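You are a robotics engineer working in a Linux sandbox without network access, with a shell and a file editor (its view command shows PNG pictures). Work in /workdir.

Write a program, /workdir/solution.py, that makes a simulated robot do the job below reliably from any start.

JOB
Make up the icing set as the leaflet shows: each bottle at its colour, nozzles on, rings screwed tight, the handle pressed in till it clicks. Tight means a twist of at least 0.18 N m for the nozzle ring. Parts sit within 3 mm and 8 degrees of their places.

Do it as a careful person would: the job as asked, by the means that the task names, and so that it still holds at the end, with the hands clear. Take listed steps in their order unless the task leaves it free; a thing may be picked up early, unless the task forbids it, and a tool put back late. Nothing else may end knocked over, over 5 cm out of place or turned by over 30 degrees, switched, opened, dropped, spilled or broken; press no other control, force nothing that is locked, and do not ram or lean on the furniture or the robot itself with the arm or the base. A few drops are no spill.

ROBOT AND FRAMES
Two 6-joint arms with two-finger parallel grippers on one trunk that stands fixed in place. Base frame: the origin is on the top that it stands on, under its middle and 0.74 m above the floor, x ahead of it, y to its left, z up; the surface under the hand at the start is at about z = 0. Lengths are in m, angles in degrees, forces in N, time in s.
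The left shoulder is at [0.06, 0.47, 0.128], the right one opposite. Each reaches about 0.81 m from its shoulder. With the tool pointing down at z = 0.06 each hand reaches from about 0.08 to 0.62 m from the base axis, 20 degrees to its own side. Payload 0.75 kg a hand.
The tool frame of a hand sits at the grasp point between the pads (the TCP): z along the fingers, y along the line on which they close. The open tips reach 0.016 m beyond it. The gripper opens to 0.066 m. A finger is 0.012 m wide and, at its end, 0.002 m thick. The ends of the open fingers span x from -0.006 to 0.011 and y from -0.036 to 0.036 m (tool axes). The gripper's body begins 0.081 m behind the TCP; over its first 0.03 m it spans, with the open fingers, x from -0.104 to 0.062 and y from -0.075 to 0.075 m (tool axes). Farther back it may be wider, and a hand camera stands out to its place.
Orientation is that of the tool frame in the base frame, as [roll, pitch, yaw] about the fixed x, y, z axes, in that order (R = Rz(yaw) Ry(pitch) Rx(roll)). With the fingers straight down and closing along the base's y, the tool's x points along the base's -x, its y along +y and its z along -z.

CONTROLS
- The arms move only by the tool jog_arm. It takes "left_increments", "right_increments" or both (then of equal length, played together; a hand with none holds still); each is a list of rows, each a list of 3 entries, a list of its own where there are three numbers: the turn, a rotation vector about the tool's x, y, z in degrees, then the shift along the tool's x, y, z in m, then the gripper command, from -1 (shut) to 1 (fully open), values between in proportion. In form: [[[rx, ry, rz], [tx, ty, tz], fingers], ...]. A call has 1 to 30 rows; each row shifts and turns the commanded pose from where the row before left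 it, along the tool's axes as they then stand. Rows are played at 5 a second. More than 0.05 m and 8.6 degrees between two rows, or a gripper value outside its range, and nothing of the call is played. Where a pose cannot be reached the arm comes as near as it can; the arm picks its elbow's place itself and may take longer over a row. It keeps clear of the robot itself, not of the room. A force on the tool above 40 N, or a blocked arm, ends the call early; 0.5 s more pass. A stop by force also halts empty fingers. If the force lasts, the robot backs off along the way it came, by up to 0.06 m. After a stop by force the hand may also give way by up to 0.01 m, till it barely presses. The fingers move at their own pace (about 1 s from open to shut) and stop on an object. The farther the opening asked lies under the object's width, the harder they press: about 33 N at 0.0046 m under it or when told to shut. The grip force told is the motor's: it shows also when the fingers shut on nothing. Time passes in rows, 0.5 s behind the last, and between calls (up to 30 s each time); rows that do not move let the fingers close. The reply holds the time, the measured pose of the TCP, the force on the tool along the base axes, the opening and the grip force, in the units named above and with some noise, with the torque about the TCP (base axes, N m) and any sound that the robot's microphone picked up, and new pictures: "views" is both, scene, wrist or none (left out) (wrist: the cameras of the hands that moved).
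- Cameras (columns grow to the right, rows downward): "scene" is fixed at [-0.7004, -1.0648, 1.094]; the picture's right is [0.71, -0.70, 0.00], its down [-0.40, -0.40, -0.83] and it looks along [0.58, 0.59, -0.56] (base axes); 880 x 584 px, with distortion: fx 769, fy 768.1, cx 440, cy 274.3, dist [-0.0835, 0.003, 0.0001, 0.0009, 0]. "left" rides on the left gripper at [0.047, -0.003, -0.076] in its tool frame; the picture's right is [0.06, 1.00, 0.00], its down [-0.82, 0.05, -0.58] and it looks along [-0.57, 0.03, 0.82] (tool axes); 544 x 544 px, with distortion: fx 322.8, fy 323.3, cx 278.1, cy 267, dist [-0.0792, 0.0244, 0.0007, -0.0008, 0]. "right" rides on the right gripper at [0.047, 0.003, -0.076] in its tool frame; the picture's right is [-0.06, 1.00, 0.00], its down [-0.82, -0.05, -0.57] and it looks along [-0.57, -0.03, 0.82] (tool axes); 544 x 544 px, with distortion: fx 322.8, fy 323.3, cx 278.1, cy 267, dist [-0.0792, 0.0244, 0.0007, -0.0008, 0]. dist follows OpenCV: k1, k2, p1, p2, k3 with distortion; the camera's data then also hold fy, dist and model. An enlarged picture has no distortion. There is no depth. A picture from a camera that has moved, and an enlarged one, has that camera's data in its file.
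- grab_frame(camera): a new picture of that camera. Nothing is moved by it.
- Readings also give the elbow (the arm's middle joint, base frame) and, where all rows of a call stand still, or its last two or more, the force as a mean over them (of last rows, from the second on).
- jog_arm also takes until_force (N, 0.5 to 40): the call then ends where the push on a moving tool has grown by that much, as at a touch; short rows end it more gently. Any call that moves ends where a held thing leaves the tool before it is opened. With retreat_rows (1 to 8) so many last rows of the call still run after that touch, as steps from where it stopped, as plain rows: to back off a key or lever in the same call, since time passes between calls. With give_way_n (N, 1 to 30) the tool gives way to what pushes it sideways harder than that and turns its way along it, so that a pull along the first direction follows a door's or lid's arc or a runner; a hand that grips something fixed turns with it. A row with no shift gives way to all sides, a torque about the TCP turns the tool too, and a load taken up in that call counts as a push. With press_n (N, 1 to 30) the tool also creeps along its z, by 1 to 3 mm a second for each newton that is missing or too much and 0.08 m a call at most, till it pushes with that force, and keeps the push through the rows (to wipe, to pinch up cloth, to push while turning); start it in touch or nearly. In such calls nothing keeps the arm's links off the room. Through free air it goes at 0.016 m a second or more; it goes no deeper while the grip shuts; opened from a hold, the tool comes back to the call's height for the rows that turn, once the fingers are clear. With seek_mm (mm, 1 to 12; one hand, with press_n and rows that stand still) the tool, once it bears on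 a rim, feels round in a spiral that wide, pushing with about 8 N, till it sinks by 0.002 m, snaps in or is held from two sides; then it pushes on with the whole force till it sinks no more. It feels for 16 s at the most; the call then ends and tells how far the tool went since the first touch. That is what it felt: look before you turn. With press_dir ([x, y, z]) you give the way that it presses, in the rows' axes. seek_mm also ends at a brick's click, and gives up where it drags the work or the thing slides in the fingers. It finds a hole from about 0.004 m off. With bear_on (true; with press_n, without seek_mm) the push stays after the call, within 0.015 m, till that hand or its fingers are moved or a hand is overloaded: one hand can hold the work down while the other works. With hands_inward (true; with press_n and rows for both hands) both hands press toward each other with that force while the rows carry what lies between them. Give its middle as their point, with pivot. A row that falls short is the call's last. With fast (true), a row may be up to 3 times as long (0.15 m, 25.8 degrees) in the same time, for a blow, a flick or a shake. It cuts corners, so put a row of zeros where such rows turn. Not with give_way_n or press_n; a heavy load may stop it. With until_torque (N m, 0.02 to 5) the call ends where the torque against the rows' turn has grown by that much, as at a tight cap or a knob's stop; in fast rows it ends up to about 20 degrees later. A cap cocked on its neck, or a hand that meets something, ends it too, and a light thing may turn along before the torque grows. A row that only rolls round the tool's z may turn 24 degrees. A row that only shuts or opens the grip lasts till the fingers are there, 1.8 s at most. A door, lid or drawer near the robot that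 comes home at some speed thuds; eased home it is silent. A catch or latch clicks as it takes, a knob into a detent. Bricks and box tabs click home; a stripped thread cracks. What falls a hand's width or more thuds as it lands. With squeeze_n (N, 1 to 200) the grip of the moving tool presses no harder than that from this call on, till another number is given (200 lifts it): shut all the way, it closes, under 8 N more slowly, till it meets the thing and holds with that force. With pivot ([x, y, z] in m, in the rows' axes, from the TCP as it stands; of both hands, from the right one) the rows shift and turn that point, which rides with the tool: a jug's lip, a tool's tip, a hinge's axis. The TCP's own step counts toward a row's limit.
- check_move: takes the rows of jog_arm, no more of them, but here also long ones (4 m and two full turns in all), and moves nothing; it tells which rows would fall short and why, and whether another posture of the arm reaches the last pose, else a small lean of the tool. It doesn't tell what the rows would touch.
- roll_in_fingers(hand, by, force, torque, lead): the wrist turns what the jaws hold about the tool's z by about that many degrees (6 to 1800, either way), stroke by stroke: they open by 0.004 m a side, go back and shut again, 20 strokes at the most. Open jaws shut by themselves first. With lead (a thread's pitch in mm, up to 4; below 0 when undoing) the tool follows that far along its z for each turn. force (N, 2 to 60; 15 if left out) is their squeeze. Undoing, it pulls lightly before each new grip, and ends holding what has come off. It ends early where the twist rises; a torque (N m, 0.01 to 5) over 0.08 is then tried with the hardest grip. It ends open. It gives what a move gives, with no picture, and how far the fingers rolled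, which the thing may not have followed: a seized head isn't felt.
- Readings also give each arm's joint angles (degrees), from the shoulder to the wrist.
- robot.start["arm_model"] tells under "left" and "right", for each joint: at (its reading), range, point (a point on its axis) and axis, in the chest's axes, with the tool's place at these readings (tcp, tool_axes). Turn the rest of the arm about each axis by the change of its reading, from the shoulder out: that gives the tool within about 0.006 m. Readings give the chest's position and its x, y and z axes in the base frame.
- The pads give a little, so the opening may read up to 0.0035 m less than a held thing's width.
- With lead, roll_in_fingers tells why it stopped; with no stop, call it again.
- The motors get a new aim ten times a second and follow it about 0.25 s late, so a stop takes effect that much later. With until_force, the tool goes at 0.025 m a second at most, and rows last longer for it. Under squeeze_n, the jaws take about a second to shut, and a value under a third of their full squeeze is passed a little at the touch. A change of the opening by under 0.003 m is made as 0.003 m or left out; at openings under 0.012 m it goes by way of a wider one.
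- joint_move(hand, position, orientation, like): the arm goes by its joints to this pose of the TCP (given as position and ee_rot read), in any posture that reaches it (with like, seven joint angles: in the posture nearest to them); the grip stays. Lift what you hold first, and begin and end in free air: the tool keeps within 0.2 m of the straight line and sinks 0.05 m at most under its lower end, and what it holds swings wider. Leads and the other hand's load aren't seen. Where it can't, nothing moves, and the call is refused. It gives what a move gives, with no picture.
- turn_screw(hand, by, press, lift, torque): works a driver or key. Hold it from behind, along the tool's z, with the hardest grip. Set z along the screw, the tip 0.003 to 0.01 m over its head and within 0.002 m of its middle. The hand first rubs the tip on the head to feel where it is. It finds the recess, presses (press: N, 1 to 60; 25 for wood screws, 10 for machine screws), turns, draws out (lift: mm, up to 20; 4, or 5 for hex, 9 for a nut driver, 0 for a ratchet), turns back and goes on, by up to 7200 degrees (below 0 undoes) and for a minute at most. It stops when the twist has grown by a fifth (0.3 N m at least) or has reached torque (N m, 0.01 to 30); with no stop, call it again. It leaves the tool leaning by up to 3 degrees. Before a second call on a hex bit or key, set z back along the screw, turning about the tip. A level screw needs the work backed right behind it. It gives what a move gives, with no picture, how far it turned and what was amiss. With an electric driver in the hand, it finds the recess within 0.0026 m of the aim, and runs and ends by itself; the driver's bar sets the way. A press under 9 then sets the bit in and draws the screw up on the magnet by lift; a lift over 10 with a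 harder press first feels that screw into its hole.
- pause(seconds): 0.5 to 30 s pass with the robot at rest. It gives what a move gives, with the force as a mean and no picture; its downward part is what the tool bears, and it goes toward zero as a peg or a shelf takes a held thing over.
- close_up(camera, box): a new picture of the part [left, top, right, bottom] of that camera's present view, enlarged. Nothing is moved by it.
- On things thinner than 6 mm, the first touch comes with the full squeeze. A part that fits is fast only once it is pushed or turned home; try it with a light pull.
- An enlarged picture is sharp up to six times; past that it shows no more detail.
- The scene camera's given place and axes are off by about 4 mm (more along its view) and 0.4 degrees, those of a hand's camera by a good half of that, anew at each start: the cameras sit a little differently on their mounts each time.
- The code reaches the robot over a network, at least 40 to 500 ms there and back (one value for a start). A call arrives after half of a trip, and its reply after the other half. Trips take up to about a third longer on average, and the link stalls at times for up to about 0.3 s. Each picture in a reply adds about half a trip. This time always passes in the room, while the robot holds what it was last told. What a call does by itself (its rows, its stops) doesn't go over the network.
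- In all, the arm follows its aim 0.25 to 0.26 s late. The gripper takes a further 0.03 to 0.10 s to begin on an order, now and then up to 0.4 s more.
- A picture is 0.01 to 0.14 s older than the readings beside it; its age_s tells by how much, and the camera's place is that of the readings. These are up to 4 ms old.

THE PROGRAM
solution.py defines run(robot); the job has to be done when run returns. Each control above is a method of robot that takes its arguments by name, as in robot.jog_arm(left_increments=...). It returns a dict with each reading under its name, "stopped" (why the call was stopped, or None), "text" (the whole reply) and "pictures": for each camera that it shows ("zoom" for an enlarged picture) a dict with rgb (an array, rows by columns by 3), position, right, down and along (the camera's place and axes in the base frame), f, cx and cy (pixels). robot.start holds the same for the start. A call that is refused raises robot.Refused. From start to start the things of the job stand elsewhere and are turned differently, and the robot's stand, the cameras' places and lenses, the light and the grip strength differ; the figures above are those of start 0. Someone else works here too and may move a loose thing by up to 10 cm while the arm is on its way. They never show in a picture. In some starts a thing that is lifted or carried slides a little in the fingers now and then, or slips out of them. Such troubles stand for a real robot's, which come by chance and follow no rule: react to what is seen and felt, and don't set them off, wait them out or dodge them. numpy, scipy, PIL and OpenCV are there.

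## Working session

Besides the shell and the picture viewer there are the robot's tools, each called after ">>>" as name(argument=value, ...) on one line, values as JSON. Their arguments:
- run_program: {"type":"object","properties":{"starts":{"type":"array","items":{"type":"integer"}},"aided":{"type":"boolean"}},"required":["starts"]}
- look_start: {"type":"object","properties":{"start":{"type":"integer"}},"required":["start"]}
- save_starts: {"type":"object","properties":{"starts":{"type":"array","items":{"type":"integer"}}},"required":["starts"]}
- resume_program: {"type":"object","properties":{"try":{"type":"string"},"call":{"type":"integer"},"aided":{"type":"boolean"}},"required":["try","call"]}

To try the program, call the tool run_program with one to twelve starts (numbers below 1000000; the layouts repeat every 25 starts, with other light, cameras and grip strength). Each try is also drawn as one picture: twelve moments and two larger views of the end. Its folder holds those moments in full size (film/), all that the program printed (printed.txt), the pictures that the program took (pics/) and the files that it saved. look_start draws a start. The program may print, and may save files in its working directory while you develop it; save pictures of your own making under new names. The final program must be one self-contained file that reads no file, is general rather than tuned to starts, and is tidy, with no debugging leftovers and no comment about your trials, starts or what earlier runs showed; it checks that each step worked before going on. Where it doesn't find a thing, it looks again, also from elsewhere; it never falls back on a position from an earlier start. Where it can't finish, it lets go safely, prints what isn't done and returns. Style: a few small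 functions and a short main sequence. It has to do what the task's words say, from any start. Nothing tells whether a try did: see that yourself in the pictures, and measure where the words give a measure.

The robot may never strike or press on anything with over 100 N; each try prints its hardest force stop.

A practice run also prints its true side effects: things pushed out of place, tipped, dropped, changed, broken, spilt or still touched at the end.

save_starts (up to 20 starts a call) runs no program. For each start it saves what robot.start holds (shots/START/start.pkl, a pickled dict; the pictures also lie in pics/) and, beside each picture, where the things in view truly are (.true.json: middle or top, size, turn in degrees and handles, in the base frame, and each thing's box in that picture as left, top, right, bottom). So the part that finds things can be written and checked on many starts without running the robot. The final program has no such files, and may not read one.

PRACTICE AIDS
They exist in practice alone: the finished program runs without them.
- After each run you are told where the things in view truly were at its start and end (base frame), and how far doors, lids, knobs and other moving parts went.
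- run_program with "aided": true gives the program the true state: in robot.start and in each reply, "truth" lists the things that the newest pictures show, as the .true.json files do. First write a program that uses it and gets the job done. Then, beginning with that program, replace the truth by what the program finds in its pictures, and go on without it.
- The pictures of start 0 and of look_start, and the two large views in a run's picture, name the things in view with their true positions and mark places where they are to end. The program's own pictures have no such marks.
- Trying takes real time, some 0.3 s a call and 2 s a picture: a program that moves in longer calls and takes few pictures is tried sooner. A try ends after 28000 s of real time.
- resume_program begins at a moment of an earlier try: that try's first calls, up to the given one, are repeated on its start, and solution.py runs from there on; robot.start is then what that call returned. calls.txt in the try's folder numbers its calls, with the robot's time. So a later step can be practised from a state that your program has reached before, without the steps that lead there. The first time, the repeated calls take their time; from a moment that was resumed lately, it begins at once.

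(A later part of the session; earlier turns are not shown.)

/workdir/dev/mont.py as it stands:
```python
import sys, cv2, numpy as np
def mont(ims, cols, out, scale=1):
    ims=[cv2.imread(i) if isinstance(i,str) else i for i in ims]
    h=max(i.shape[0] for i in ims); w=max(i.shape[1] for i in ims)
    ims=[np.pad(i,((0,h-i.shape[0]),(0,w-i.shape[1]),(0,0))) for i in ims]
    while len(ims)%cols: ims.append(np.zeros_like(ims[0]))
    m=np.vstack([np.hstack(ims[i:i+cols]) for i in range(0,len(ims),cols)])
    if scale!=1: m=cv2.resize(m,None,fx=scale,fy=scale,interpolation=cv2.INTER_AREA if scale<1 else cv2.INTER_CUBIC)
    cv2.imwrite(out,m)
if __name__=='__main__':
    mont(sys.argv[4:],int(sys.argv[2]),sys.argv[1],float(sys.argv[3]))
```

View /workdir/dev/m.png

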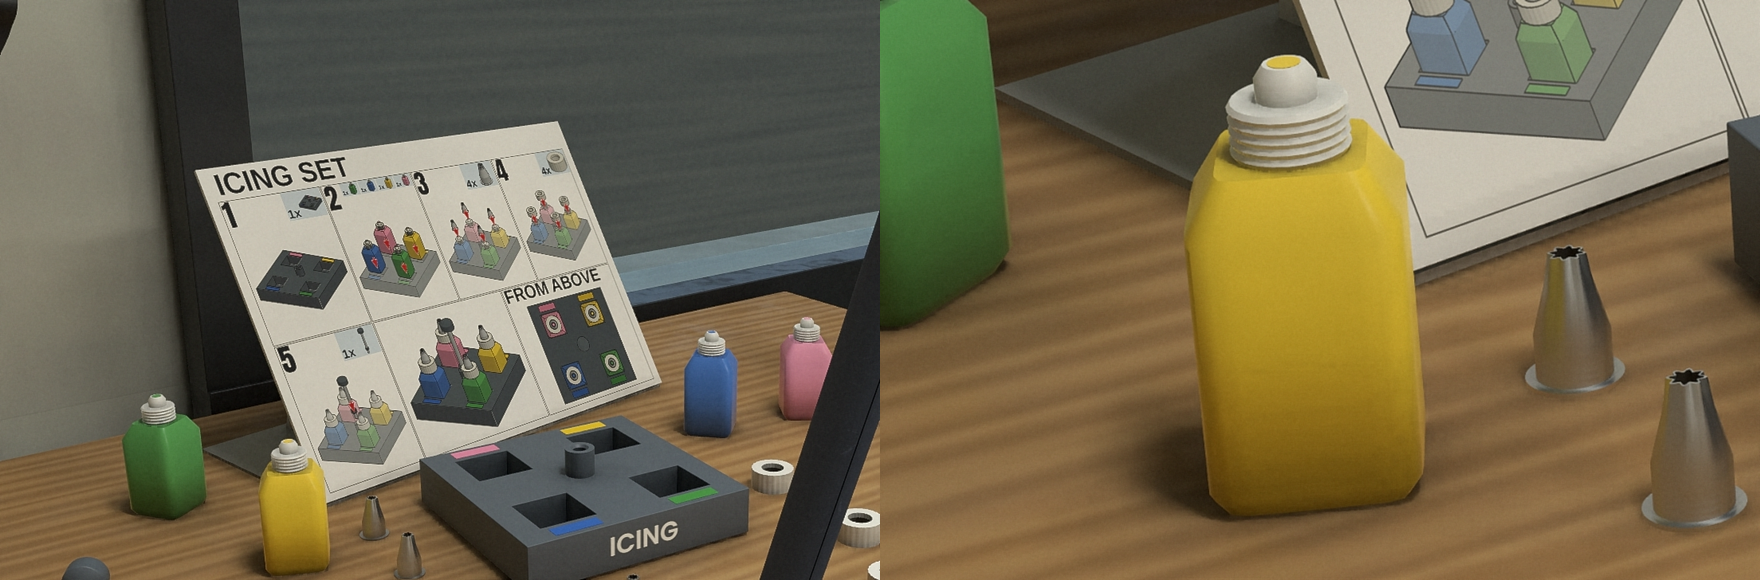

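```bash
cd /workdir
cat > solution.py <<'E'
import numpy as np, time, pickle
def run(robot):
    log=[]
    def J(rows,tag):
        r=robot.jog_arm(left_increments=rows)
        log.append((tag,rows,{k:v for k,v in r.items() if k!='pictures'}))
        print(tag,r['time_s'],r['left_position'],r['left_ee_rot'],r['left_joint angles'],r['left_wrist_force'],r['left_torque'])
    t=time.time()
    Z=[[0,0,0],[0,0,0],1]
    for i in range(2): J([Z],'zero')
    J([[[0,0,0],[0.005,-0.01,0.01],1]]*5,'move')
    for i in range(2): J([Z],'zero')
    for ax in range(3):
        for sg in (1,-1):
            for i in range(8):
                d=[0,0,0]; d[ax]=sg*0.001
                J([[[0,0,0],d,1]],f't{ax}{sg:+d}')
    for ax in range(3):
        for sg in (1,-1):
            for i in range(5):
                d=[0,0,0]; d[ax]=sg*0.5
                J([[d,[0,0,0],1]],f'r{ax}{sg:+d}')
    print(time.time()-t)
    pickle.dump((robot.start['arm_model'],log),open('log.pkl','wb'))
E
```

```text
(no output)
```

>>> run_program(starts=[0], aided=true)

```text
start 0: the program ran to its end; ended at 72 s after 83 calls; force stops 0; side effects: none; picture: runs/006_start0/film.png
truly, at the start (base frame, m): icing caddy middle [0.335, -0.05, 0.031], turned -13.0 degrees; pink icing bottle middle [0.443, -0.365, 0.049], turned -24.0 degrees; star nozzle middle [0.117, 0.038, 0.016], turned -155.0 degrees; yellow icing bottle middle [0.401, 0.175, 0.049], turned 19.0 degrees; star nozzle middle [0.082, 0.082, 0.016], turned -176.0 degrees; blue icing bottle middle [0.451, -0.266, 0.049], turned 81.0 degrees; star nozzle middle [0.324, 0.129, 0.016], turned -48.0 degrees; green icing bottle middle [0.409, 0.294, 0.049], turned 37.0 degrees; star nozzle middle [0.303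, 0.21, 0.016], turned 64.0 degrees; nozzle ring middle [0.162, -0.119, 0.009], turned 58.0 degrees; nozzle ring middle [0.232, -0.288, 0.009], turned -106.0 degrees; nozzle ring middle [0.366, -0.209, 0.009], turned -74.0 degrees; nozzle ring middle [0.183, -0.219, 0.009], turned 116.0 degrees; caddy handle middle [0.125, 0.255, 0.012], turned 32.0 degrees; handle block middle [0.139, 0.215, 0.014], turned -99.0 degrees; icing set leaflet middle [0.614, 0.016, 0.133], turned -94.0 degrees
truly, at the end (base frame, m): icing caddy middle [0.335, -0.05, 0.031], turned -13.0 degrees; pink icing bottle middle [0.443, -0.365, 0.049], turned -24.0 degrees; star nozzle middle [0.117, 0.038, 0.016], turned -155.0 degrees; yellow icing bottle middle [0.401, 0.175, 0.049], turned 19.0 degrees; star nozzle middle [0.082, 0.082, 0.016], turned -176.0 degrees; blue icing bottle middle [0.451, -0.266, 0.049], turned 81.0 degrees; star nozzle middle [0.324, 0.129, 0.016], turned -48.0 degrees; green icing bottle middle [0.409, 0.294, 0.049], turned 37.0 degrees; star nozzle middle [0.303, 0.21, 0.016], turned 64.0 degrees; nozzle ring middle [0.162, -0.119, 0.009], turned 58.0 degrees; nozzle ring middle [0.232, -0.288, 0.009], turned -106.0 degrees; nozzle ring middle [0.366, -0.209, 0.009], turned -74.0 degrees; nozzle ring middle [0.183, -0.219, 0.009], turned 116.0 degrees; caddy handle middle [0.125, 0.255, 0.012], turned 32.0 degrees; handle block middle [0.139, 0.215, 0.014], turned -99.0 degrees; icing set leaflet middle [0.614, 0.016, 0.133], turned -94.0 degrees
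, 58.4] [-8.9, 14.6, -5.4] [-0.21, -0.22, 0.01]
r1+1 57.4 [0.3104, 0.0521, 0.1757] [179.4, -1.8, 179.7] [58.5, 27.8, 0.0, 60.4, 1.3, 93.3, 58.3] [-8.8, 14.2, -6.6] [-0.22, -0.26, 0.02]
r1+1 58.3 [0.3102, 0.052, 0.1754] [179.2, -2.3, 179.8] [58.5, 28.1, 0.0, 59.9, 1.5, 93.8, 58.3] [-10.4, 14.0, -5.4] [-0.24, -0.23, 0.02]
r1+1 59.1 [0.3099, 0.0521, 0.1758] [178.9, -2.7, 179.8] [58.4, 28.4, 0.0, 59.3, 1.8, 94.6, 58.3] [-9.2, 14.5, -5.2] [-0.23, -0.26, 0.04]
r1-1 60.0 [0.3117, 0.0515, 0.1758] [179.3, -2.5, 179.9] [58.3, 28.4, 0.0, 59.3, 1.8, 94.1, 58.2] [3.1, -4.5, 3.4] [0.32, 0.12, 0.04]
r1-1 60.9 [0.313, 0.0509, 0.1737] [179.4, -2.1, 179.9] [58.3, 28.4, 0.0, 59.7, 1.5, 93.5, 58.2] [5.7, -8.9, 4.7] [0.21, 0.26, -0.03]
r1-1 61.7 [0.3134, 0.0513, 0.1733] [179.0, -1.6, 179.8] [58.5, 28.4, 0.0, 59.8, 0.9, 93.5, 58.3] [5.4, -9.8, 5.5] [0.18, 0.21, -0.03]
r1-1 62.5 [0.3132, 0.0514, 0.1726] [178.9, -1.4, 179.8] [58.6, 28.4, 0.0, 59.8, 0.6, 93.4, 58.4] [6.8, -10.3, 5.6] [0.25, 0.22, -0.01]
r1-1 63.4 [0.3142, 0.0517, 0.1679] [178.7, -1.0, 179.8] [58.6, 28.4, 0.0, 60.8, 0.2, 92.5, 58.4] [10.5, -15.1, 4.7] [0.27, 0.23, 0.01]
r2+1 64.2 [0.3128, 0.0508, 0.168] [178.5, -0.7, 179.5] [59.0, 28.4, 0.0, 60.8, -0.1, 92.5, 58.4] [6.1, -10.7, 2.5] [0.04, 0.14, -0.01]
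r2+1 65.1 [0.3127, 0.0509, 0.1674] [178.5, -0.7, 179.1] [59.0, 28.4, 0.0, 60.9, -0.2, 92.4, 58.0] [9.8, -18.4, 4.5] [0.3, 0.21, 0.03]
r2+1 66.0 [0.3127, 0.0509, 0.1674] [178.5, -0.7, 178.5] [59.0, 28.4, 0.0, 60.9, -0.2, 92.4, 57.4] [8.7, -14.8, 2.4] [0.15, 0.11, 0.03]
r2+1 66.8 [0.3127, 0.0509, 0.1674] [178.5, -0.7, 178.1] [59.0, 28.4, 0.0, 60.9, -0.2, 92.4, 57.0] [9.9, -14.7, 2.0] [0.19, 0.15, 0.04]
r2+1 67.7 [0.3127, 0.0509, 0.1671] [178.5, -0.8, 177.5] [59.0, 28.4, 0.0, 60.9, -0.2, 92.3, 56.4] [10.4, -16.7, 3.9] [0.24, 0.17, 0.0]
r2-1 68.5 [0.3127, 0.0508, 0.1668] [178.5, -0.7, 177.7] [59.0, 28.4, 0.0, 61.0, -0.2, 92.2, 56.6] [8.7, -15.4, 3.1] [0.21, 0.11, -0.04]
r2-1 69.4 [0.3127, 0.0508, 0.1668] [178.5, -0.7, 178.1] [59.0, 28.4, 0.0, 61.0, -0.2, 92.2, 57.0] [9.5, -15.5, 3.4] [0.27, 0.12, -0.04]
r2-1 70.3 [0.3127, 0.0508, 0.1668] [178.5, -0.7, 178.4] [59.0, 28.4, 0.0, 61.0, -0.2, 92.2, 57.3] [9.0, -15.1, 3.2] [0.18, 0.15, -0.02]
r2-1 71.2 [0.3127, 0.0508, 0.1668] [178.5, -0.7, 178.9] [59.0, 28.4, 0.0, 61.0, -0.2, 92.2, 57.8] [9.1, -15.1, 3.1] [0.2, 0.15, -0.04]
r2-1 72.1 [0.3127, 0.0508, 0.1668] [178.5, -0.7, 179.4] [59.0, 28.4, 0.0, 61.0, -0.2, 92.2, 58.3] [8.7, -15.4, 2.8] [0.19, 0.14, -0.03]
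48.31885647773743
```

```bash
cd /workdir; D=$(ls -d runs/* | tail -1); ls $D; cat $D/printed.txt
```

```text
calls.txt
film
film.png
log.pkl
pics
printed.txt
solution.py
zero 0.8 [0.3374, 0.1014, 0.2243] [179.0, -0.6, 179.7] [53.0, 22.1, 0.0, 60.2, 0.0, 98.9, 52.7] [-7.2, 9.1, -6.9] [-0.32, -0.14, -0.02]
zero 1.7 [0.3374, 0.1014, 0.2243] [179.0, -0.6, 179.7] [53.0, 22.1, 0.0, 60.2, 0.0, 98.9, 52.7] [-7.2, 9.2, -6.4] [-0.32, -0.14, 0.0]
move 3.3 [0.3117, 0.0525, 0.1782] [179.0, -0.4, 179.5] [58.9, 27.5, 0.0, 60.4, -0.1, 93.2, 58.4] [-5.1, 6.7, -1.1] [0.23, 0.23, 0.02]
zero 4.2 [0.3119, 0.0522, 0.1777] [179.1, -0.4, 179.6] [58.9, 27.5, 0.0, 60.4, -0.1, 93.0, 58.5] [-0.7, 1.5, 2.3] [0.29, 0.24, -0.03]
zero 5.0 [0.3119, 0.0522, 0.1777] [179.1, -0.4, 179.6] [58.9, 27.5, 0.0, 60.4, -0.1, 93.0, 58.5] [-0.7, 1.9, 2.9] [0.26, 0.28, -0.06]
t0+1 5.9 [0.3122, 0.0517, 0.1777] [179.2, -0.3, 179.6] [58.9, 27.5, 0.0, 60.4, -0.1, 92.9, 58.5] [1.7, -4.1, 5.2] [0.24, 0.25, 0.01]
t0+1 6.7 [0.3115, 0.0513, 0.1772] [179.2, -0.3, 179.7] [59.1, 27.5, 0.0, 60.5, -0.1, 92.9, 58.7] [3.1, -3.4, 4.9] [0.22, 0.19, -0.03]
t0+1 7.5 [0.3098, 0.0514, 0.1759] [179.0, -0.5, 179.7] [59.2, 27.5, 0.0, 60.8, -0.1, 92.8, 58.8] [4.4, -7.7, 5.0] [0.27, 0.24, 0.0]
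t0+1 8.4 [0.3098, 0.0513, 0.1747] [178.9, -0.5, 179.7] [59.2, 27.5, 0.0, 61.0, -0.1, 92.7, 58.8] [5.5, -8.0, 5.3] [0.28, 0.21, -0.02]
t0+1 9.3 [0.3083, 0.0515, 0.1706] [178.8, -0.6, 179.7] [59.3, 27.5, 0.0, 61.7, -0.1, 92.1, 59.0] [8.2, -14.3, 3.8] [0.29, 0.08, 0.02]
t0+1 10.2 [0.3079, 0.0513, 0.1702] [178.8, -0.6, 179.7] [59.4, 27.5, 0.0, 61.8, -0.1, 92.1, 59.0] [9.5, -14.2, 3.5] [0.27, 0.1, -0.07]
t0+1 11.0 [0.3074, 0.0513, 0.1696] [178.7, -0.6, 179.7] [59.5, 27.5, 0.0, 62.0, -0.1, 92.0, 59.1] [8.8, -14.8, 5.3] [0.35, 0.09, 0.0]
t0+1 11.8 [0.3068, 0.0512, 0.1689] [178.6, -0.7, 179.7] [59.5, 27.5, 0.0, 62.1, -0.1, 92.0, 59.2] [10.8, -15.5, 4.7] [0.34, 0.08, -0.02]
t0-1 12.7 [0.3066, 0.0512, 0.1686] [178.6, -0.7, 179.7] [59.5, 27.5, 0.0, 62.1, -0.1, 91.9, 59.2] [9.4, -16.0, 4.0] [0.32, 0.08, 0.01]
t0-1 13.6 [0.3067, 0.051, 0.1686] [178.7, -0.7, 179.7] [59.5, 27.5, 0.0, 62.1, -0.1, 91.9, 59.2] [7.2, -10.7, 1.8] [0.14, 0.0, 0.0]
t0-1 14.4 [0.3067, 0.051, 0.1686] [178.7, -0.7, 179.7] [59.5, 27.5, 0.0, 62.1, -0.1, 91.9, 59.2] [3.1, -4.9, 0.5] [0.15, 0.02, 0.0]
t0-1 15.2 [0.3071, 0.0512, 0.1686] [178.7, -0.7, 179.7] [59.5, 27.5, 0.0, 62.1, -0.1, 91.9, 59.2] [-0.3, 1.7, -3.9] [-0.04, -0.1, 0.02]
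t0-1 16.1 [0.3077, 0.0513, 0.1687] [178.7, -0.7, 179.7] [59.4, 27.5, 0.0, 62.1, -0.1, 91.9, 59.1] [-1.1, 1.4, -3.2] [-0.02, -0.09, 0.01]
t0-1 16.9 [0.3086, 0.0514, 0.1697] [178.8, -0.6, 179.7] [59.3, 27.5, 0.0, 61.9, -0.1, 91.9, 59.0] [-3.2, 8.1, -6.2] [-0.26, -0.22, 0.02]
t0-1 17.8 [0.3103, 0.0518, 0.1709] [178.9, -0.5, 179.7] [59.1, 27.5, 0.0, 61.7, -0.1, 92.0, 58.8] [-5.6, 9.2, -5.6] [-0.22, -0.25, 0.0]
t0-1 18.6 [0.3106, 0.052, 0.1709] [178.9, -0.5, 179.7] [59.1, 27.5, 0.0, 61.7, -0.1, 92.0, 58.8] [-5.2, 5.9, -5.1] [-0.21, -0.21, 0.01]
t1+1 19.6 [0.3106, 0.052, 0.1709] [178.9, -0.5, 179.7] [59.1, 27.5, 0.0, 61.7, -0.1, 92.0, 58.8] [0.6, -2.0, -0.4] [-0.04, -0.1, 0.03]
t1+1 20.4 [0.3117, 0.0527, 0.171] [178.9, -0.5, 179.8] [58.9, 27.5, 0.0, 61.7, -0.1, 92.0, 58.6] [2.5, -5.4, 0.4] [0.06, -0.05, 0.05]
t1+1 21.2 [0.3117, 0.0527, 0.171] [178.9, -0.5, 179.8] [58.9, 27.5, 0.0, 61.7, -0.1, 92.0, 58.6] [7.1, -12.2, 4.6] [0.22, 0.03, 0.0]
t1+1 22.1 [0.3117, 0.0541, 0.1685] [178.7, -0.7, 179.8] [58.9, 27.5, 0.0, 62.1, -0.1, 91.9, 58.6] [8.7, -16.3, 4.0] [0.3, 0.09, 0.06]
t1+1 23.0 [0.3116, 0.0553, 0.166] [178.4, -0.8, 179.7] [58.8, 27.5, 0.0, 62.6, -0.1, 91.7, 58.5] [10.4, -18.5, 3.8] [0.35, 0.06, 0.0]
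t1+1 23.8 [0.3123, 0.0558, 0.1659] [178.4, -0.9, 179.7] [58.7, 27.5, 0.0, 62.7, -0.1, 91.6, 58.3] [10.6, -18.4, 3.0] [0.33, 0.08, 0.02]
t1+1 24.7 [0.312, 0.0569, 0.1661] [178.4, -0.9, 179.8] [58.6, 27.3, 0.0, 63.1, -0.1, 91.5, 58.3] [11.4, -18.0, 4.7] [0.32, 0.09, 0.02]
t1+1 25.5 [0.3115, 0.0577, 0.1662] [178.4, -0.9, 179.8] [58.6, 27.0, 0.0, 63.5, -0.1, 91.4, 58.3] [10.4, -18.6, 4.2] [0.3, 0.1, -0.02]
t1-1 26.4 [0.3117, 0.0579, 0.1662] [178.4, -0.9, 179.7] [58.6, 27.0, 0.0, 63.5, -0.1, 91.4, 58.3] [5.0, -9.0, -0.5] [0.06, -0.04, 0.01]
t1-1 27.2 [0.3117, 0.0578, 0.1662] [178.4, -0.9, 179.7] [58.6, 27.0, 0.0, 63.4, -0.1, 91.4, 58.3] [-2.6, 2.7, -4.9] [-0.15, -0.21, 0.03]
t1-1 28.1 [0.3119, 0.0575, 0.1667] [178.5, -0.8, 179.7] [58.6, 27.0, 0.0, 63.3, -0.1, 91.4, 58.3] [-1.7, 3.7, -6.7] [-0.23, -0.26, -0.02]
t1-1 29.0 [0.3122, 0.0569, 0.1678] [178.6, -0.7, 179.7] [58.6, 27.0, 0.0, 63.2, -0.1, 91.4, 58.3] [-3.8, 5.5, -6.1] [-0.27, -0.22, -0.03]
t1-1 29.8 [0.3125, 0.0565, 0.1698] [178.8, -0.6, 179.7] [58.6, 27.0, 0.0, 62.8, -0.1, 91.6, 58.3] [-3.9, 7.8, -5.7] [-0.24, -0.23, 0.0]
t1-1 30.7 [0.3124, 0.0556, 0.1712] [179.0, -0.5, 179.7] [58.7, 27.0, 0.0, 62.5, -0.1, 91.7, 58.3] [-5.0, 10.4, -5.9] [-0.25, -0.25, -0.01]
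t1-1 31.6 [0.3127, 0.0549, 0.174] [179.2, -0.4, 179.7] [58.7, 27.0, 0.0, 62.0, -0.1, 91.9, 58.3] [-7.1, 12.4, -5.6] [-0.24, -0.26, 0.0]
t1-1 32.4 [0.3124, 0.054, 0.1747] [179.3, -0.3, 179.7] [58.8, 27.0, 0.0, 61.8, -0.1, 91.9, 58.4] [-8.1, 14.4, -6.1] [-0.25, -0.24, -0.07]
t2+1 33.3 [0.3125, 0.0538, 0.1751] [179.4, -0.2, 179.7] [58.8, 27.0, 0.0, 61.7, -0.1, 91.9, 58.4] [-6.5, 12.5, -3.1] [-0.05, -0.14, -0.02]
t2+1 34.1 [0.3125, 0.0538, 0.1748] [179.3, -0.3, 179.7] [58.8, 27.1, 0.0, 61.7, -0.1, 91.9, 58.4] [-6.0, 10.3, -1.4] [0.14, 0.02, -0.03]
t2+1 35.0 [0.3128, 0.0532, 0.1748] [179.5, -0.2, 179.7] [58.8, 27.1, 0.0, 61.7, -0.1, 91.8, 58.4] [-2.9, 5.5, 1.5] [0.31, 0.05, -0.02]
t2+1 35.9 [0.3133, 0.0525, 0.1746] [179.7, -0.1, 179.7] [58.8, 27.1, 0.0, 61.7, -0.1, 91.6, 58.4] [2.4, -1.2, 3.9] [0.36, 0.08, -0.02]
t2+1 36.7 [0.3132, 0.0524, 0.1729] [179.6, -0.1, 179.7] [58.8, 27.1, 0.0, 62.0, -0.1, 91.3, 58.5] [3.3, -3.2, 5.1] [0.32, 0.09, -0.02]
t2+1 37.6 [0.3132, 0.0525, 0.1728] [179.6, -0.1, 179.7] [58.8, 27.1, 0.0, 62.0, -0.1, 91.3, 58.5] [3.2, -3.6, 5.9] [0.27, 0.1, -0.02]
t2+1 38.5 [0.3134, 0.052, 0.1727] [179.7, 0.0, 179.7] [58.8, 27.1, 0.0, 62.0, -0.1, 91.1, 58.5] [1.2, -1.3, 4.4] [0.36, 0.08, -0.01]
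t2+1 39.3 [0.313, 0.0517, 0.1707] [179.7, -0.1, 179.7] [58.8, 27.1, 0.0, 62.4, -0.1, 90.9, 58.5] [1.0, -2.3, 5.7] [0.38, 0.12, 0.01]
t2-1 40.1 [0.313, 0.0517, 0.1706] [179.7, -0.1, 179.7] [58.8, 27.1, 0.0, 62.4, -0.1, 90.9, 58.5] [2.5, -2.5, 4.0] [0.11, -0.04, 0.0]
t2-1 41.0 [0.313, 0.0517, 0.1706] [179.7, -0.1, 179.7] [58.8, 27.1, 0.0, 62.4, -0.1, 90.9, 58.5] [-0.8, 0.9, 0.4] [-0.15, -0.21, -0.01]
t2-1 41.8 [0.3128, 0.0522, 0.1706] [179.5, -0.1, 179.7] [58.8, 27.1, 0.0, 62.4, -0.1, 91.0, 58.5] [-2.2, 5.5, -1.7] [-0.22, -0.25, -0.03]
t2-1 42.7 [0.3124, 0.0533, 0.1709] [179.3, -0.3, 179.7] [58.8, 27.1, 0.0, 62.4, -0.1, 91.2, 58.5] [-7.4, 13.3, -4.8] [-0.22, -0.27, 0.0]
t2-1 43.5 [0.3124, 0.053, 0.1723] [179.4, -0.2, 179.7] [58.8, 27.1, 0.0, 62.1, -0.1, 91.5, 58.5] [-8.3, 14.4, -6.3] [-0.22, -0.23, -0.02]
t2-1 44.4 [0.3125, 0.0526, 0.173] [179.4, -0.2, 179.7] [58.8, 27.2, 0.0, 61.9, -0.1, 91.6, 58.5] [-9.8, 13.4, -6.7] [-0.23, -0.23, 0.0]
t2-1 45.2 [0.3123, 0.0531, 0.1732] [179.3, -0.3, 179.7] [58.8, 27.2, 0.0, 61.9, -0.1, 91.8, 58.5] [-8.5, 12.8, -5.0] [-0.21, -0.25, -0.04]
t2-1 46.1 [0.3124, 0.0531, 0.175] [179.3, -0.3, 179.7] [58.8, 27.2, 0.0, 61.5, -0.1, 92.1, 58.5] [-7.7, 14.6, -5.2] [-0.23, -0.23, 0.0]
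r0+1 46.9 [0.3127, 0.0523, 0.1748] [179.5, -0.2, 179.7] [58.8, 27.2, 0.0, 61.5, -0.1, 91.9, 58.5] [1.0, -0.3, 1.5] [0.33, 0.08, 0.01]
r0+1 47.8 [0.3119, 0.0502, 0.1725] [-179.9, -0.5, 179.7] [58.8, 27.2, 0.0, 61.9, 0.5, 91.0, 58.5] [5.9, -10.4, 4.7] [0.29, 0.08, 0.05]
r0+1 48.6 [0.3118, 0.0502, 0.1725] [-179.8, -0.5, 179.7] [58.8, 27.2, 0.0, 61.9, 0.5, 91.0, 58.5] [6.1, -10.1, 5.4] [0.32, 0.11, 0.03]
r0+1 49.5 [0.3118, 0.0503, 0.1666] [-179.6, -0.8, 179.7] [58.7, 27.2, 0.0, 63.1, 0.9, 89.9, 58.3] [10.4, -19.2, 3.6] [0.33, 0.12, 0.02]
r0+1 50.5 [0.3117, 0.0505, 0.1665] [-179.1, -0.9, 179.7] [58.5, 26.8, 0.0, 63.7, 1.2, 89.2, 58.2] [11.0, -18.9, 4.4] [0.29, 0.05, -0.01]
r0-1 51.5 [0.3117, 0.0524, 0.1674] [-179.7, -1.0, 179.8] [58.5, 26.8, 0.0, 63.6, 1.0, 89.9, 58.2] [-3.4, 4.4, -6.5] [-0.34, -0.11, -0.02]
r0-1 52.3 [0.3128, 0.0529, 0.1683] [-179.8, -0.7, 179.7] [58.5, 26.8, 0.0, 63.4, 0.7, 90.0, 58.2] [-2.7, 6.3, -6.0] [-0.3, -0.07, -0.02]
r0-1 53.1 [0.3115, 0.0529, 0.1713] [-180.0, -0.5, 179.7] [58.7, 26.8, 0.0, 62.8, 0.5, 90.7, 58.4] [-5.8, 10.0, -5.6] [-0.33, -0.07, -0.03]
r0-1 54.0 [0.312, 0.0529, 0.1755] [179.9, -0.4, 179.7] [58.7, 26.8, 0.0, 62.0, 0.3, 91.5, 58.4] [-8.9, 14.2, -4.9] [-0.32, -0.1, -0.05]
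r0-1 54.8 [0.312, 0.0529, 0.1751] [179.4, -0.7, 179.7] [58.7, 27.2, 0.0, 61.4, 0.3, 92.3, 58.4] [-8.6, 15.1, -6.0] [-0.28, -0.08, 0.0]
r1+1 55.7 [0.3121, 0.0529, 0.1755] [179.4, -0.6, 179.7] [58.7, 27.3, 0.0, 61.3, 0.3, 92.3, 58.4] [-9.6, 14.7, -5.9] [-0.25, -0.26, 0.0]
r1+1 56.6 [0.3111, 0.0527, 0.1756] [179.2, -1.1, 179.7] [58.7, 27.6, 0.0, 60.8, 0.6, 93.0, 58.4] [-8.9, 14.6, -5.4] [-0.21, -0.22, 0.01]
r1+1 57.4 [0.3104, 0.0521, 0.1757] [179.4, -1.8, 179.7] [58.5, 27.8, 0.0, 60.4, 1.3, 93.3, 58.3] [-8.8, 14.2, -6.6] [-0.22, -0.26, 0.02]
r1+1 58.3 [0.3102, 0.052, 0.1754] [179.2, -2.3, 179.8] [58.5, 28.1, 0.0, 59.9, 1.5, 93.8, 58.3] [-10.4, 14.0, -5.4] [-0.24, -0.23, 0.02]
r1+1 59.1 [0.3099, 0.0521, 0.1758] [178.9, -2.7, 179.8] [58.4, 28.4, 0.0, 59.3, 1.8, 94.6, 58.3] [-9.2, 14.5, -5.2] [-0.23, -0.26, 0.04]
r1-1 60.0 [0.3117, 0.0515, 0.1758] [179.3, -2.5, 179.9] [58.3, 28.4, 0.0, 59.3, 1.8, 94.1, 58.2] [3.1, -4.5, 3.4] [0.32, 0.12, 0.04]
r1-1 60.9 [0.313, 0.0509, 0.1737] [179.4, -2.1, 179.9] [58.3, 28.4, 0.0, 59.7, 1.5, 93.5, 58.2] [5.7, -8.9, 4.7] [0.21, 0.26, -0.03]
r1-1 61.7 [0.3134, 0.0513, 0.1733] [179.0, -1.6, 179.8] [58.5, 28.4, 0.0, 59.8, 0.9, 93.5, 58.3] [5.4, -9.8, 5.5] [0.18, 0.21, -0.03]
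r1-1 62.5 [0.3132, 0.0514, 0.1726] [178.9, -1.4, 179.8] [58.6, 28.4, 0.0, 59.8, 0.6, 93.4, 58.4] [6.8, -10.3, 5.6] [0.25, 0.22, -0.01]
r1-1 63.4 [0.3142, 0.0517, 0.1679] [178.7, -1.0, 179.8] [58.6, 28.4, 0.0, 60.8, 0.2, 92.5, 58.4] [10.5, -15.1, 4.7] [0.27, 0.23, 0.01]
r2+1 64.2 [0.3128, 0.0508, 0.168] [178.5, -0.7, 179.5] [59.0, 28.4, 0.0, 60.8, -0.1, 92.5, 58.4] [6.1, -10.7, 2.5] [0.04, 0.14, -0.01]
r2+1 65.1 [0.3127, 0.0509, 0.1674] [178.5, -0.7, 179.1] [59.0, 28.4, 0.0, 60.9, -0.2, 92.4, 58.0] [9.8, -18.4, 4.5] [0.3, 0.21, 0.03]
r2+1 66.0 [0.3127, 0.0509, 0.1674] [178.5, -0.7, 178.5] [59.0, 28.4, 0.0, 60.9, -0.2, 92.4, 57.4] [8.7, -14.8, 2.4] [0.15, 0.11, 0.03]
r2+1 66.8 [0.3127, 0.0509, 0.1674] [178.5, -0.7, 178.1] [59.0, 28.4, 0.0, 60.9, -0.2, 92.4, 57.0] [9.9, -14.7, 2.0] [0.19, 0.15, 0.04]
r2+1 67.7 [0.3127, 0.0509, 0.1671] [178.5, -0.8, 177.5] [59.0, 28.4, 0.0, 60.9, -0.2, 92.3, 56.4] [10.4, -16.7, 3.9] [0.24, 0.17, 0.0]
r2-1 68.5 [0.3127, 0.0508, 0.1668] [178.5, -0.7, 177.7] [59.0, 28.4, 0.0, 61.0, -0.2, 92.2, 56.6] [8.7, -15.4, 3.1] [0.21, 0.11, -0.04]
r2-1 69.4 [0.3127, 0.0508, 0.1668] [178.5, -0.7, 178.1] [59.0, 28.4, 0.0, 61.0, -0.2, 92.2, 57.0] [9.5, -15.5, 3.4] [0.27, 0.12, -0.04]
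r2-1 70.3 [0.3127, 0.0508, 0.1668] [178.5, -0.7, 178.4] [59.0, 28.4, 0.0, 61.0, -0.2, 92.2, 57.3] [9.0, -15.1, 3.2] [0.18, 0.15, -0.02]
r2-1 71.2 [0.3127, 0.0508, 0.1668] [178.5, -0.7, 178.9] [59.0, 28.4, 0.0, 61.0, -0.2, 92.2, 57.8] [9.1, -15.1, 3.1] [0.2, 0.15, -0.04]
r2-1 72.1 [0.3127, 0.0508, 0.1668] [178.5, -0.7, 179.4] [59.0, 28.4, 0.0, 61.0, -0.2, 92.2, 58.3] [8.7, -15.4, 2.8] [0.19, 0.14, -0.03]
48.31885647773743
```

```bash
cd /workdir; python3 -c "import matplotlib; print(matplotlib.__version__)"; cat > dev/kin.py <<'E'
import numpy as np
from scipy.spatial.transform import Rotation as Rot
def rot(v): return Rot.from_rotvec(v).as_matrix()
def rotvec(R): return Rot.from_matrix(R).as_rotvec()
def pose(R=None,p=(0,0,0)):
    T=np.eye(4); T[:3,3]=p
    if R is not None: T[:3,:3]=R
    return T
inv=np.linalg.inv
IDX=[0,1,3,4,5,6]
def read_pose(r,h): return pose(Rot.from_euler('xyz',r[h+'_ee_rot'],degrees=True).as_matrix(),r[h+'_position'])
class Kin:
    def __init__(s,m,chest=(0,0,.128)):
        s.q0=np.radians(m['at'])[IDX]; s.pt=np.array(m['point'])[IDX]+chest
        s.ax=np.array(m['axis'])[IDX]; s.ax/=np.linalg.norm(s.ax,axis=1)[:,None]
        s.T0=pose(Rot.from_matrix(np.array(m['tool_axes']).T).as_matrix(),np.array(m['tcp'])+chest)
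    def fk(s,q):
        T=np.eye(4); A=[];P=[]
        for a,p,d in zip(s.ax,s.pt,q-s.q0):
            A.append(T[:3,:3]@a); P.append(T[:3,:3]@p+T[:3,3])
            R=rot(a*d); T=T@pose(R,p-R@p)
        T=T@s.T0; A=np.array(A)
        return T,np.vstack([np.cross(A,T[:3,3]-np.array(P)).T,A.T])
    def ik(s,T,q):
        q=q.copy()
        for i in range(20):
            F,J=s.fk(q); e=np.r_[T[:3,3]-F[:3,3],rotvec(T[:3,:3]@F[:3,:3].T)]
            q+=np.linalg.solve(J.T@J+1e-8*np.eye(6),J.T@e)
            if np.abs(e).max()<1e-7: break
        return q
E
cat > dev/a1.py <<'E'
import pickle,sys; sys.path.insert(0,'dev')
from kin import *
import cv2
m,log=pickle.load(open('runs/006_start0/log.pkl','rb'))
K=Kin(m['left']); C=K.T0.copy()
E=[];TA=[];Q=[]
for tag,rows,r in log:
    for rv,t,g in rows: C=C@pose(rot(np.radians(rv)),t)
    qr=np.radians(r['left_joint angles'])[IDX]
    q=K.ik(read_pose(r,'left'),qr); qc=K.ik(C,q)
    tau=K.fk(q)[1].T@np.r_[r['left_wrist_force'],r['left_torque']]
    E.append(np.degrees(qc-q));TA.append(tau);Q.append(np.degrees(q-qr))
E=np.array(E);TA=np.array(TA)
print(np.round(np.mean(Q,0),3),np.round(np.std(Q,0),3))
for j in range(6):
    A=np.c_[E[:,j],np.ones(len(E))]; c=np.linalg.lstsq(A,TA[:,j],rcond=None)[0]
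    print(j,'e range',np.round(np.percentile(E[:,j],[0,5,95,100]),2),'tau',np.round(np.percentile(TA[:,j],[0,5,95,100]),2),'fit Nm/deg',np.round(c,3),'res',np.round(np.std(TA[:,j]-A@c),3))
print(np.round(E[:36],2).T.tolist())
E
python3 dev/a1.py
```

```text
[ 0.024  0.022 -0.017  0.015 -0.007  0.01 ] [0.034 0.043 0.067 0.039 0.058 0.038]
0 e range [-0.37 -0.24  0.14  0.26] tau [-0.69 -0.55  0.45  0.82] fit Nm/deg [-1.309 -0.071] res 0.286
1 e range [-1.16 -0.95  0.51  0.63] tau [-2.39 -1.92  2.31  2.75] fit Nm/deg [0.886 0.262] res 1.389
2 e range [-0.85 -0.71  0.78  1.03] tau [-5.48 -5.04  4.76  4.9 ] fit Nm/deg [-5.489 -0.467] res 2.505
3 e range [-0.21  0.01  0.31  0.46] tau [-0.4  -0.31  0.22  0.26] fit Nm/deg [-0.041 -0.041] res 0.158
4 e range [-0.89 -0.72  0.4   0.49] tau [-4.1  -3.89  3.05  3.17] fit Nm/deg [ 2.178 -0.439] res 2.296
5 e range [-0.49 -0.37  0.16  0.21] tau [-0.07 -0.04  0.04  0.06] fit Nm/deg [-0.088 -0.009] res 0.022
[[-0.04, -0.04, -0.08, -0.06, -0.06, 0.03, 0.03, -0.0, 0.07, 0.05, 0.1, 0.12, 0.17, 0.05, -0.03, -0.13, -0.18, -0.21, -0.23, -0.15, -0.21, -0.27, -0.18, -0.24, -0.19, -0.22, -0.14, -0.17, -0.23, -0.14, -0.08, -0.03, 0.01, 0.09, 0.09, 0.15], [-0.03, -0.03, 0.07, 0.06, 0.06, -0.1, -0.21, -0.33, -0.54, -0.53, -0.65, -0.78, -0.96, -0.82, -0.68, -0.55, -0.44, -0.36, -0.21, -0.1, 0.03, -0.18, -0.38, -0.58, -0.73, -0.93, -1.16, -1.1, -1.08, -0.86, -0.68, -0.45, -0.29, -0.01, 0.2, 0.41], [0.05, 0.05, 0.71, 0.64, 0.64, 0.89, 0.98, 0.92, 1.03, 0.23, 0.34, 0.44, 0.6, 0.3, 0.08, -0.12, -0.31, -0.41, -0.46, -0.41, -0.62, -0.28, 0.06, 0.4, 0.14, -0.02, 0.34, 0.27, 0.25, -0.1, -0.39, -0.67, -0.72, -0.77, -0.85, -0.65], [0.11, 0.11, 0.26, 0.2, 0.2, 0.24, 0.24, 0.17, 0.22, 0.19, 0.19, 0.24, 0.2, 0.2, 0.15, 0.15, 0.15, 0.15, 0.18, 0.22, 0.22, 0.22, 0.22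, 0.22, 0.15, 0.22, 0.14, 0.14, 0.14, 0.14, 0.14, 0.18, 0.21, 0.19, 0.17, 0.15], [-0.22, -0.22, -0.89, -0.72, -0.72, -0.68, -0.66, -0.75, -0.74, -0.09, -0.08, -0.13, -0.25, -0.1, 0.07, 0.15, 0.22, 0.25, 0.28, 0.26, 0.34, 0.21, 0.07, -0.06, 0.06, 0.11, -0.06, -0.05, -0.05, 0.08, 0.19, 0.37, 0.39, 0.4, 0.49, 0.3], [-0.03, -0.03, 0.12, 0.04, 0.04, 0.12, 0.03, -0.01, 0.07, 0.04, 0.09, 0.12, 0.17, 0.05, -0.03, -0.13, -0.18, -0.22, -0.23, -0.15, -0.21, -0.27, -0.28, -0.34, -0.29, -0.22, -0.14, -0.27, -0.33, -0.14, -0.08, -0.03, 0.01, 0.08, 0.08, 0.14]]Traceback (most recent call last):
  File "<string>", line 1, in <module>
    import matplotlib; print(matplotlib.__version__)
    ^^^^^^^^^^^^^^^^^
ModuleNotFoundError: No module named 'matplotlib'
```

```bash
cd /workdir; cat > dev/a2.py <<'E'
import pickle,sys; sys.path.insert(0,'dev')
from kin import *
np.set_printoptions(precision=2,suppress=True,linewidth=160)
m,log=pickle.load(open('runs/006_start0/log.pkl','rb'))
K=Kin(m['left']); C=K.T0.copy()
E=[];W=[];TW=[]
for tag,rows,r in log:
    for rv,t,g in rows: C=C@pose(rot(np.radians(rv)),t)
    qr=np.radians(r['left_joint angles'])[IDX]
    q=K.ik(read_pose(r,'left'),qr); qc=K.ik(C,q)
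    T,J=K.fk(q); F=np.array(r['left_wrist_force']); M=np.array(r['left_torque'])
    W.append(np.r_[F,M]);E.append(np.degrees(qc-q))
    TW.append(J.T@np.r_[F,M+np.cross(-0.2*T[:3,2],F)])
E=np.array(E);W=np.array(W);TW=np.array(TW)
A=np.c_[E,np.ones(len(E))]
for Y in (W,TW):
    c=np.linalg.lstsq(A,Y,rcond=None)[0]; print(c.T); print('res',np.std(Y-A@c,0),np.std(Y,0))
for i in range(2,22): print(log[i][0],E[i,[0,1,2,4]],TW[i,[0,1,2,4]])
E
python3 dev/a2.py
```

```text
[[  6.83  -7.62  16.21   3.84  16.94  -1.46  -1.16]
 [ -5.39  12.74 -26.08  -4.96 -26.77   2.09   1.89]
 [  3.54  -0.57  15.79   2.56  12.54  -0.76  -0.53]
 [  0.08  -0.05   0.7    0.24   0.48   0.05   0.01]
 [  0.21  -0.08   0.29  -0.01   0.02  -0.01  -0.02]
 [ -0.04   0.     0.01  -0.03   0.01  -0.07  -0.  ]]
res [2.1  3.21 1.76 0.13 0.08 0.02] [ 6.86 11.34  4.56  0.25  0.17  0.03]
[[-1.49 -0.03 -0.11 -0.34 -0.18  0.13 -0.01]
 [ 0.52 -3.38  0.59  0.6   2.15 -0.25 -0.35]
 [-0.6   0.02 -3.79 -0.44 -3.1   0.19  0.11]
 [ 0.14 -0.04 -0.12 -0.13 -0.24 -0.03 -0.02]
 [ 0.18 -0.09  0.76  0.2   0.43  0.03 -0.  ]
 [-0.04  0.    0.02 -0.04  0.02 -0.07 -0.  ]]
res [0.29 0.39 0.38 0.06 0.14 0.02] [0.33 1.86 1.03 0.07 0.29 0.03]
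move [-0.08  0.07  0.71 -0.89] [ 0.43 -1.24  0.55  0.31]
zero [-0.06  0.06  0.64 -0.72] [-0.06 -1.17 -0.34  0.37]
zero [-0.06  0.06  0.64 -0.72] [-0.13 -1.55 -0.52  0.37]
t0+1 [ 0.03 -0.1   0.89 -0.68] [ 0.31 -1.12 -1.17  0.34]
t0+1 [ 0.03 -0.21  0.98 -0.66] [-0.42 -1.   -1.13  0.29]
t0+1 [-0.   -0.33  0.92 -0.75] [ 0.08  0.1  -1.06  0.36]
t0+1 [ 0.07 -0.54  1.03 -0.74] [-0.29  0.13 -1.16  0.35]
t0+1 [ 0.05 -0.53  0.23 -0.09] [ 0.09  2.42 -0.78  0.29]
t0+1 [ 0.1  -0.65  0.34 -0.08] [-0.4   2.69 -0.71  0.29]
t0+1 [ 0.12 -0.78  0.44 -0.13] [-0.03  1.9  -1.19  0.35]
t0+1 [ 0.17 -0.96  0.6  -0.25] [-0.69  2.56 -1.03  0.34]
t0-1 [ 0.05 -0.82  0.3  -0.1 ] [-0.01  2.81 -0.85  0.32]
t0-1 [-0.03 -0.68  0.08  0.07] [-0.38  2.33 -0.39  0.12]
t0-1 [-0.13 -0.55 -0.12  0.15] [-0.09  1.29  0.    0.14]
t0-1 [-0.18 -0.44 -0.31  0.22] [-0.32  1.44  1.08 -0.09]
t0-1 [-0.21 -0.36 -0.41  0.25] [ 0.11  1.09  0.89 -0.06]
t0-1 [-0.23 -0.21 -0.46  0.28] [-0.7   0.63  1.5  -0.34]
t0-1 [-0.15 -0.1  -0.41  0.26] [ 0.04 -0.18  1.31 -0.32]
t0-1 [-0.21  0.03 -0.62  0.34] [ 0.69  0.34  1.21 -0.29]
t1+1 [-0.27 -0.18 -0.28  0.21] [ 0.22  0.6   0.04 -0.09]
```

```bash
cd /workdir; cat > dev/cam.py <<'E'
import json, numpy as np, cv2
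from kin import *
def load(path):
    p=json.load(open(path[:-4]+'.json')); p['rgb']=cv2.imread(path)[:,:,::-1].copy(); return p
def campose(p): return pose(Rot.from_matrix(np.array([p['right'],p['down'],p['along']]).T).as_matrix(),p['position'])
def KD(p): return np.array([[p['f'],0,p['cx']],[0,p.get('fy',p['f']),p['cy']],[0,0,1.]]),np.array(p.get('dist',np.zeros(5)),float)
def proj(p,X,T=None):
    T=inv(campose(p)) if T is None else T
    c=np.atleast_2d(X)@T[:3,:3].T+T[:3,3]
    return cv2.projectPoints(c,np.zeros(3),np.zeros(3),*KD(p))[0][:,0]
def rz(a): return rot([0,0,np.radians(a)])
E
cat > dev/a3.py <<'E'
import sys; sys.path.insert(0,'dev')
from cam import *
from scipy.optimize import least_squares
p=load('runs/004_start9/pics/002_zoom.png')
# corners picked from the montage (scale .7)
uv=np.array([[197,78],[479,120],[435.5,333],[108,275.5],[431.5,377],[113,320]])/0.7
C=pose(rz(117),[.259,-.09,0])
def pts(h): return np.array([[.098,-.098,h],[-.098,-.098,h],[-.098,.098,h],[.098,.098,h],[-.098,.098,0],[.098,.098,0]])
T0=inv(campose(p))@C
print(proj(p,pts(.04),T0))
f=lambda x:(proj(p,pts(x[6]),T0@pose(rot(x[:3]),x[3:6]))-uv).ravel()
s=least_squares(f,[0,0,0,0,0,0,.04]); print(s.x,s.fun)
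T=T0@pose(rot(s.x[:3]),s.x[3:6])
g=np.arange(-440,440)*.00025; X,Y=np.meshgrid(g,-g)
m=proj(p,np.c_[X.ravel(),Y.ravel(),np.full(X.size,s.x[6])],T).reshape(880,880,2).astype('f')
im=cv2.remap(p['rgb'][:,:,::-1],m,None,cv2.INTER_CUBIC)
for k in range(-100,101,10):
    u=440+4*k
    cv2.line(im,(u,0),(u,12),(0,0,255));cv2.putText(im,str(k),(u-10,24),0,.35,(0,0,255))
    cv2.line(im,(0,u),(12,u),(0,0,255));cv2.putText(im,str(-k),(14,u+4),0,.35,(0,0,255))
    for j in range(-100,101,10): cv2.circle(im,(u,440+4*j),1,(0,0,255),-1)
cv2.imwrite('dev/m.png',im)
E
python3 dev/a3.py
```

```text
[[284.74422243 109.85705425]
 [691.31716518 169.34620748]
 [629.82104852 476.45476843]
 [159.8063886  395.72325247]
 [623.1895629  542.88871749]
 [165.96834692 461.86633656]]
[ 0.00491344 -0.00145647 -0.00173549  0.00318702 -0.00297871 -0.00178818
  0.0380946 ] [-0.52530268 -0.0567674   0.72614207  0.08428203  0.01948501 -0.42064262
  0.88765034  0.4138282  -0.55701515  0.07752989 -0.55199439 -0.08338689]
```

View /workdir/dev/m.png

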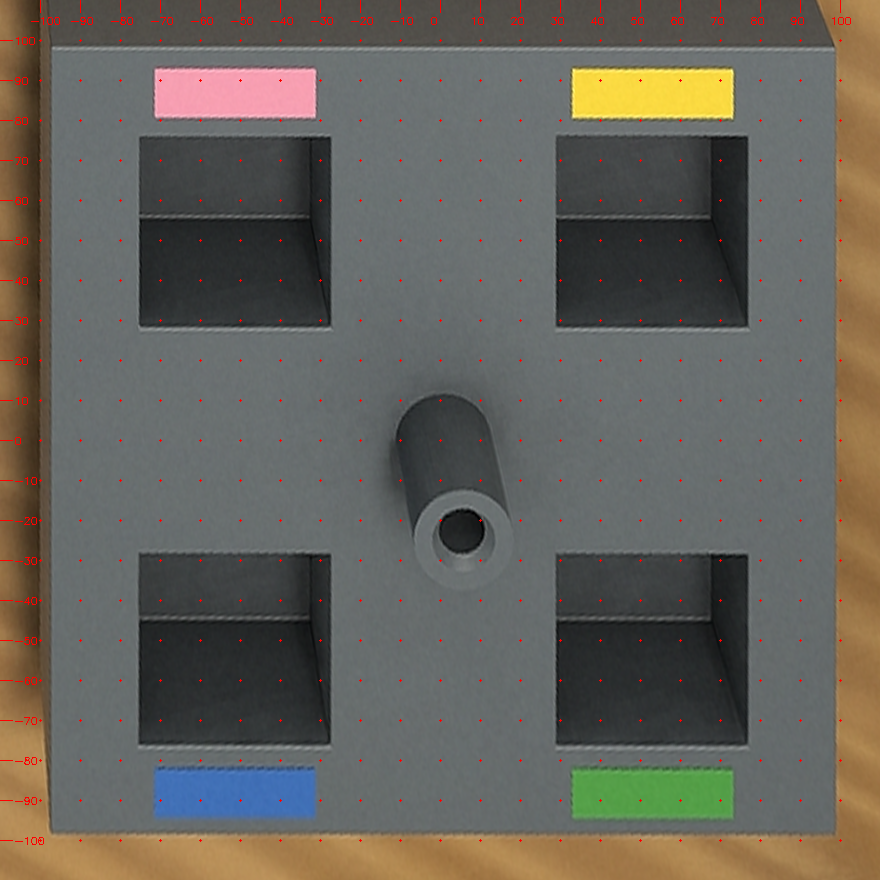

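```bash
cd /workdir
cat > dev/base0.py <<'E'
import numpy as np, time, pickle, cv2
from scipy.spatial.transform import Rotation as Rot
E
tail -n +3 dev/kin.py >> dev/base0.py; cat >> dev/base0.py <<'E'
DOWN=np.diag([-1.,1,-1])
def rz(a): return rot([0,0,np.radians(a)])
def down(p,yaw=0,tilt=0): return pose(rz(yaw)@rot([0,np.radians(tilt),0])@DOWN,p)
LOG=[]
class Arm:
    def __init__(s,robot,h):
        s.robot=robot;s.h=h;s.K=Kin(robot.start['arm_model'][h]);s.r=robot.start;s.cmd=read_pose(s.r,h);s.g=1
    def q(s): return np.radians(s.r[s.h+'_joint angles'])[IDX]
    def T(s): return read_pose(s.r,s.h)
    def jog(s,poses,tag='',**o):
        rows=[]
        for T in poses:
            D=inv(s.cmd)@T; rows.append([np.degrees(rotvec(D[:3,:3])).tolist(),D[:3,3].tolist(),s.g]); s.cmd=T
        while rows:
            s.r=s.robot.jog_arm(**{s.h+'_increments':rows[:30]},**(o if len(rows)<=30 else {})); rows=rows[30:]
        LOG.append(dict(tag=tag,h=s.h,cmd=s.cmd,r=s.r))
        return s.r
    def move(s,T,step=.035,hold=1,**o):
        q0=s.K.ik(s.cmd,s.q())
        d=T[:2,3]-s.K.pt[0,:2]; az=np.arctan2(d[1],d[0]); sg=s.K.ax[0,2]
        yaw=np.arctan2(-T[0,1],T[1,1]); q1=s.K.ik(T,np.array([sg*az,.3,1.3,0,1.5,(sg*(az-yaw)+np.pi)%(2*np.pi)-np.pi]))
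        n=int(max(np.linalg.norm(T[:3,3]-s.cmd[:3,3])/step,np.degrees(np.abs(q1-q0).max())/6,np.degrees(np.linalg.norm(rotvec(T[:3,:3].T@s.cmd[:3,:3])))/6))+1
        P=[pose(s.K.fk(q0+(q1-q0)*t)[0][:3,:3],s.cmd[:3,3]*(1-t)+T[:3,3]*t) for t in np.arange(1,n+1)/n]
        return s.jog(P+[T]*hold,**o)
E
cp dev/base0.py solution.py; cat >> solution.py <<'E'
def run(robot):
    t0=time.time()
    c=np.array([t for t in robot.start['truth'] if t['name']=='icing caddy'][0]['centre'])
    L,R=Arm(robot,'left'),Arm(robot,'right')
    R.move(down([.3,-.45,.25]))
    rng=np.random.default_rng(1)
    for A,sg in((L,1),(R,-1)):
        for i in range(22):
            yaw=rng.uniform(-110,110)-sg*50; tilt=rng.uniform(-5,25) ; d=rng.uniform(.24,.36)
            T=down([0,0,0],yaw,tilt); Rm=T[:3,:3]
            T[:3,3]=c+np.r_[rng.uniform(-.06,.02),rng.uniform(-.05,.05)+sg*.04,0]-Rm@np.array([-.57,0,.82])*d-Rm@np.array([.047,0,-.076])
            T[2,3]=max(T[2,3],.15); T[0,3]=np.clip(T[0,3],.15,.4)
            A.move(T,views='wrist',tag='rand')
        T=down([c[0]-.08,c[1],.17],0)
        for d in ([0,0,.03],[0,0,-.02],[.03,0,0],[-.03,0,0],[0,.03,0],[0,-.03,0]):
            A.move(pose(None,d)@T); A.move(T,step=.01,views='wrist',tag='back')
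        for a in (15,-15):
            A.move(T@pose(rz(a))); A.move(T,views='wrist',tag='back')
        for g in (0,-1,1):
            A.g=g; A.jog([T]*5,views='wrist',tag='grip')
        A.move(down([.3,sg*.45,.25]))
    pickle.dump((robot.start,LOG),open('log.pkl','wb'))
    print(time.time()-t0,[l['r']['stopped'] for l in LOG if l['r']['stopped']])
E
```

```text
(no output)
```

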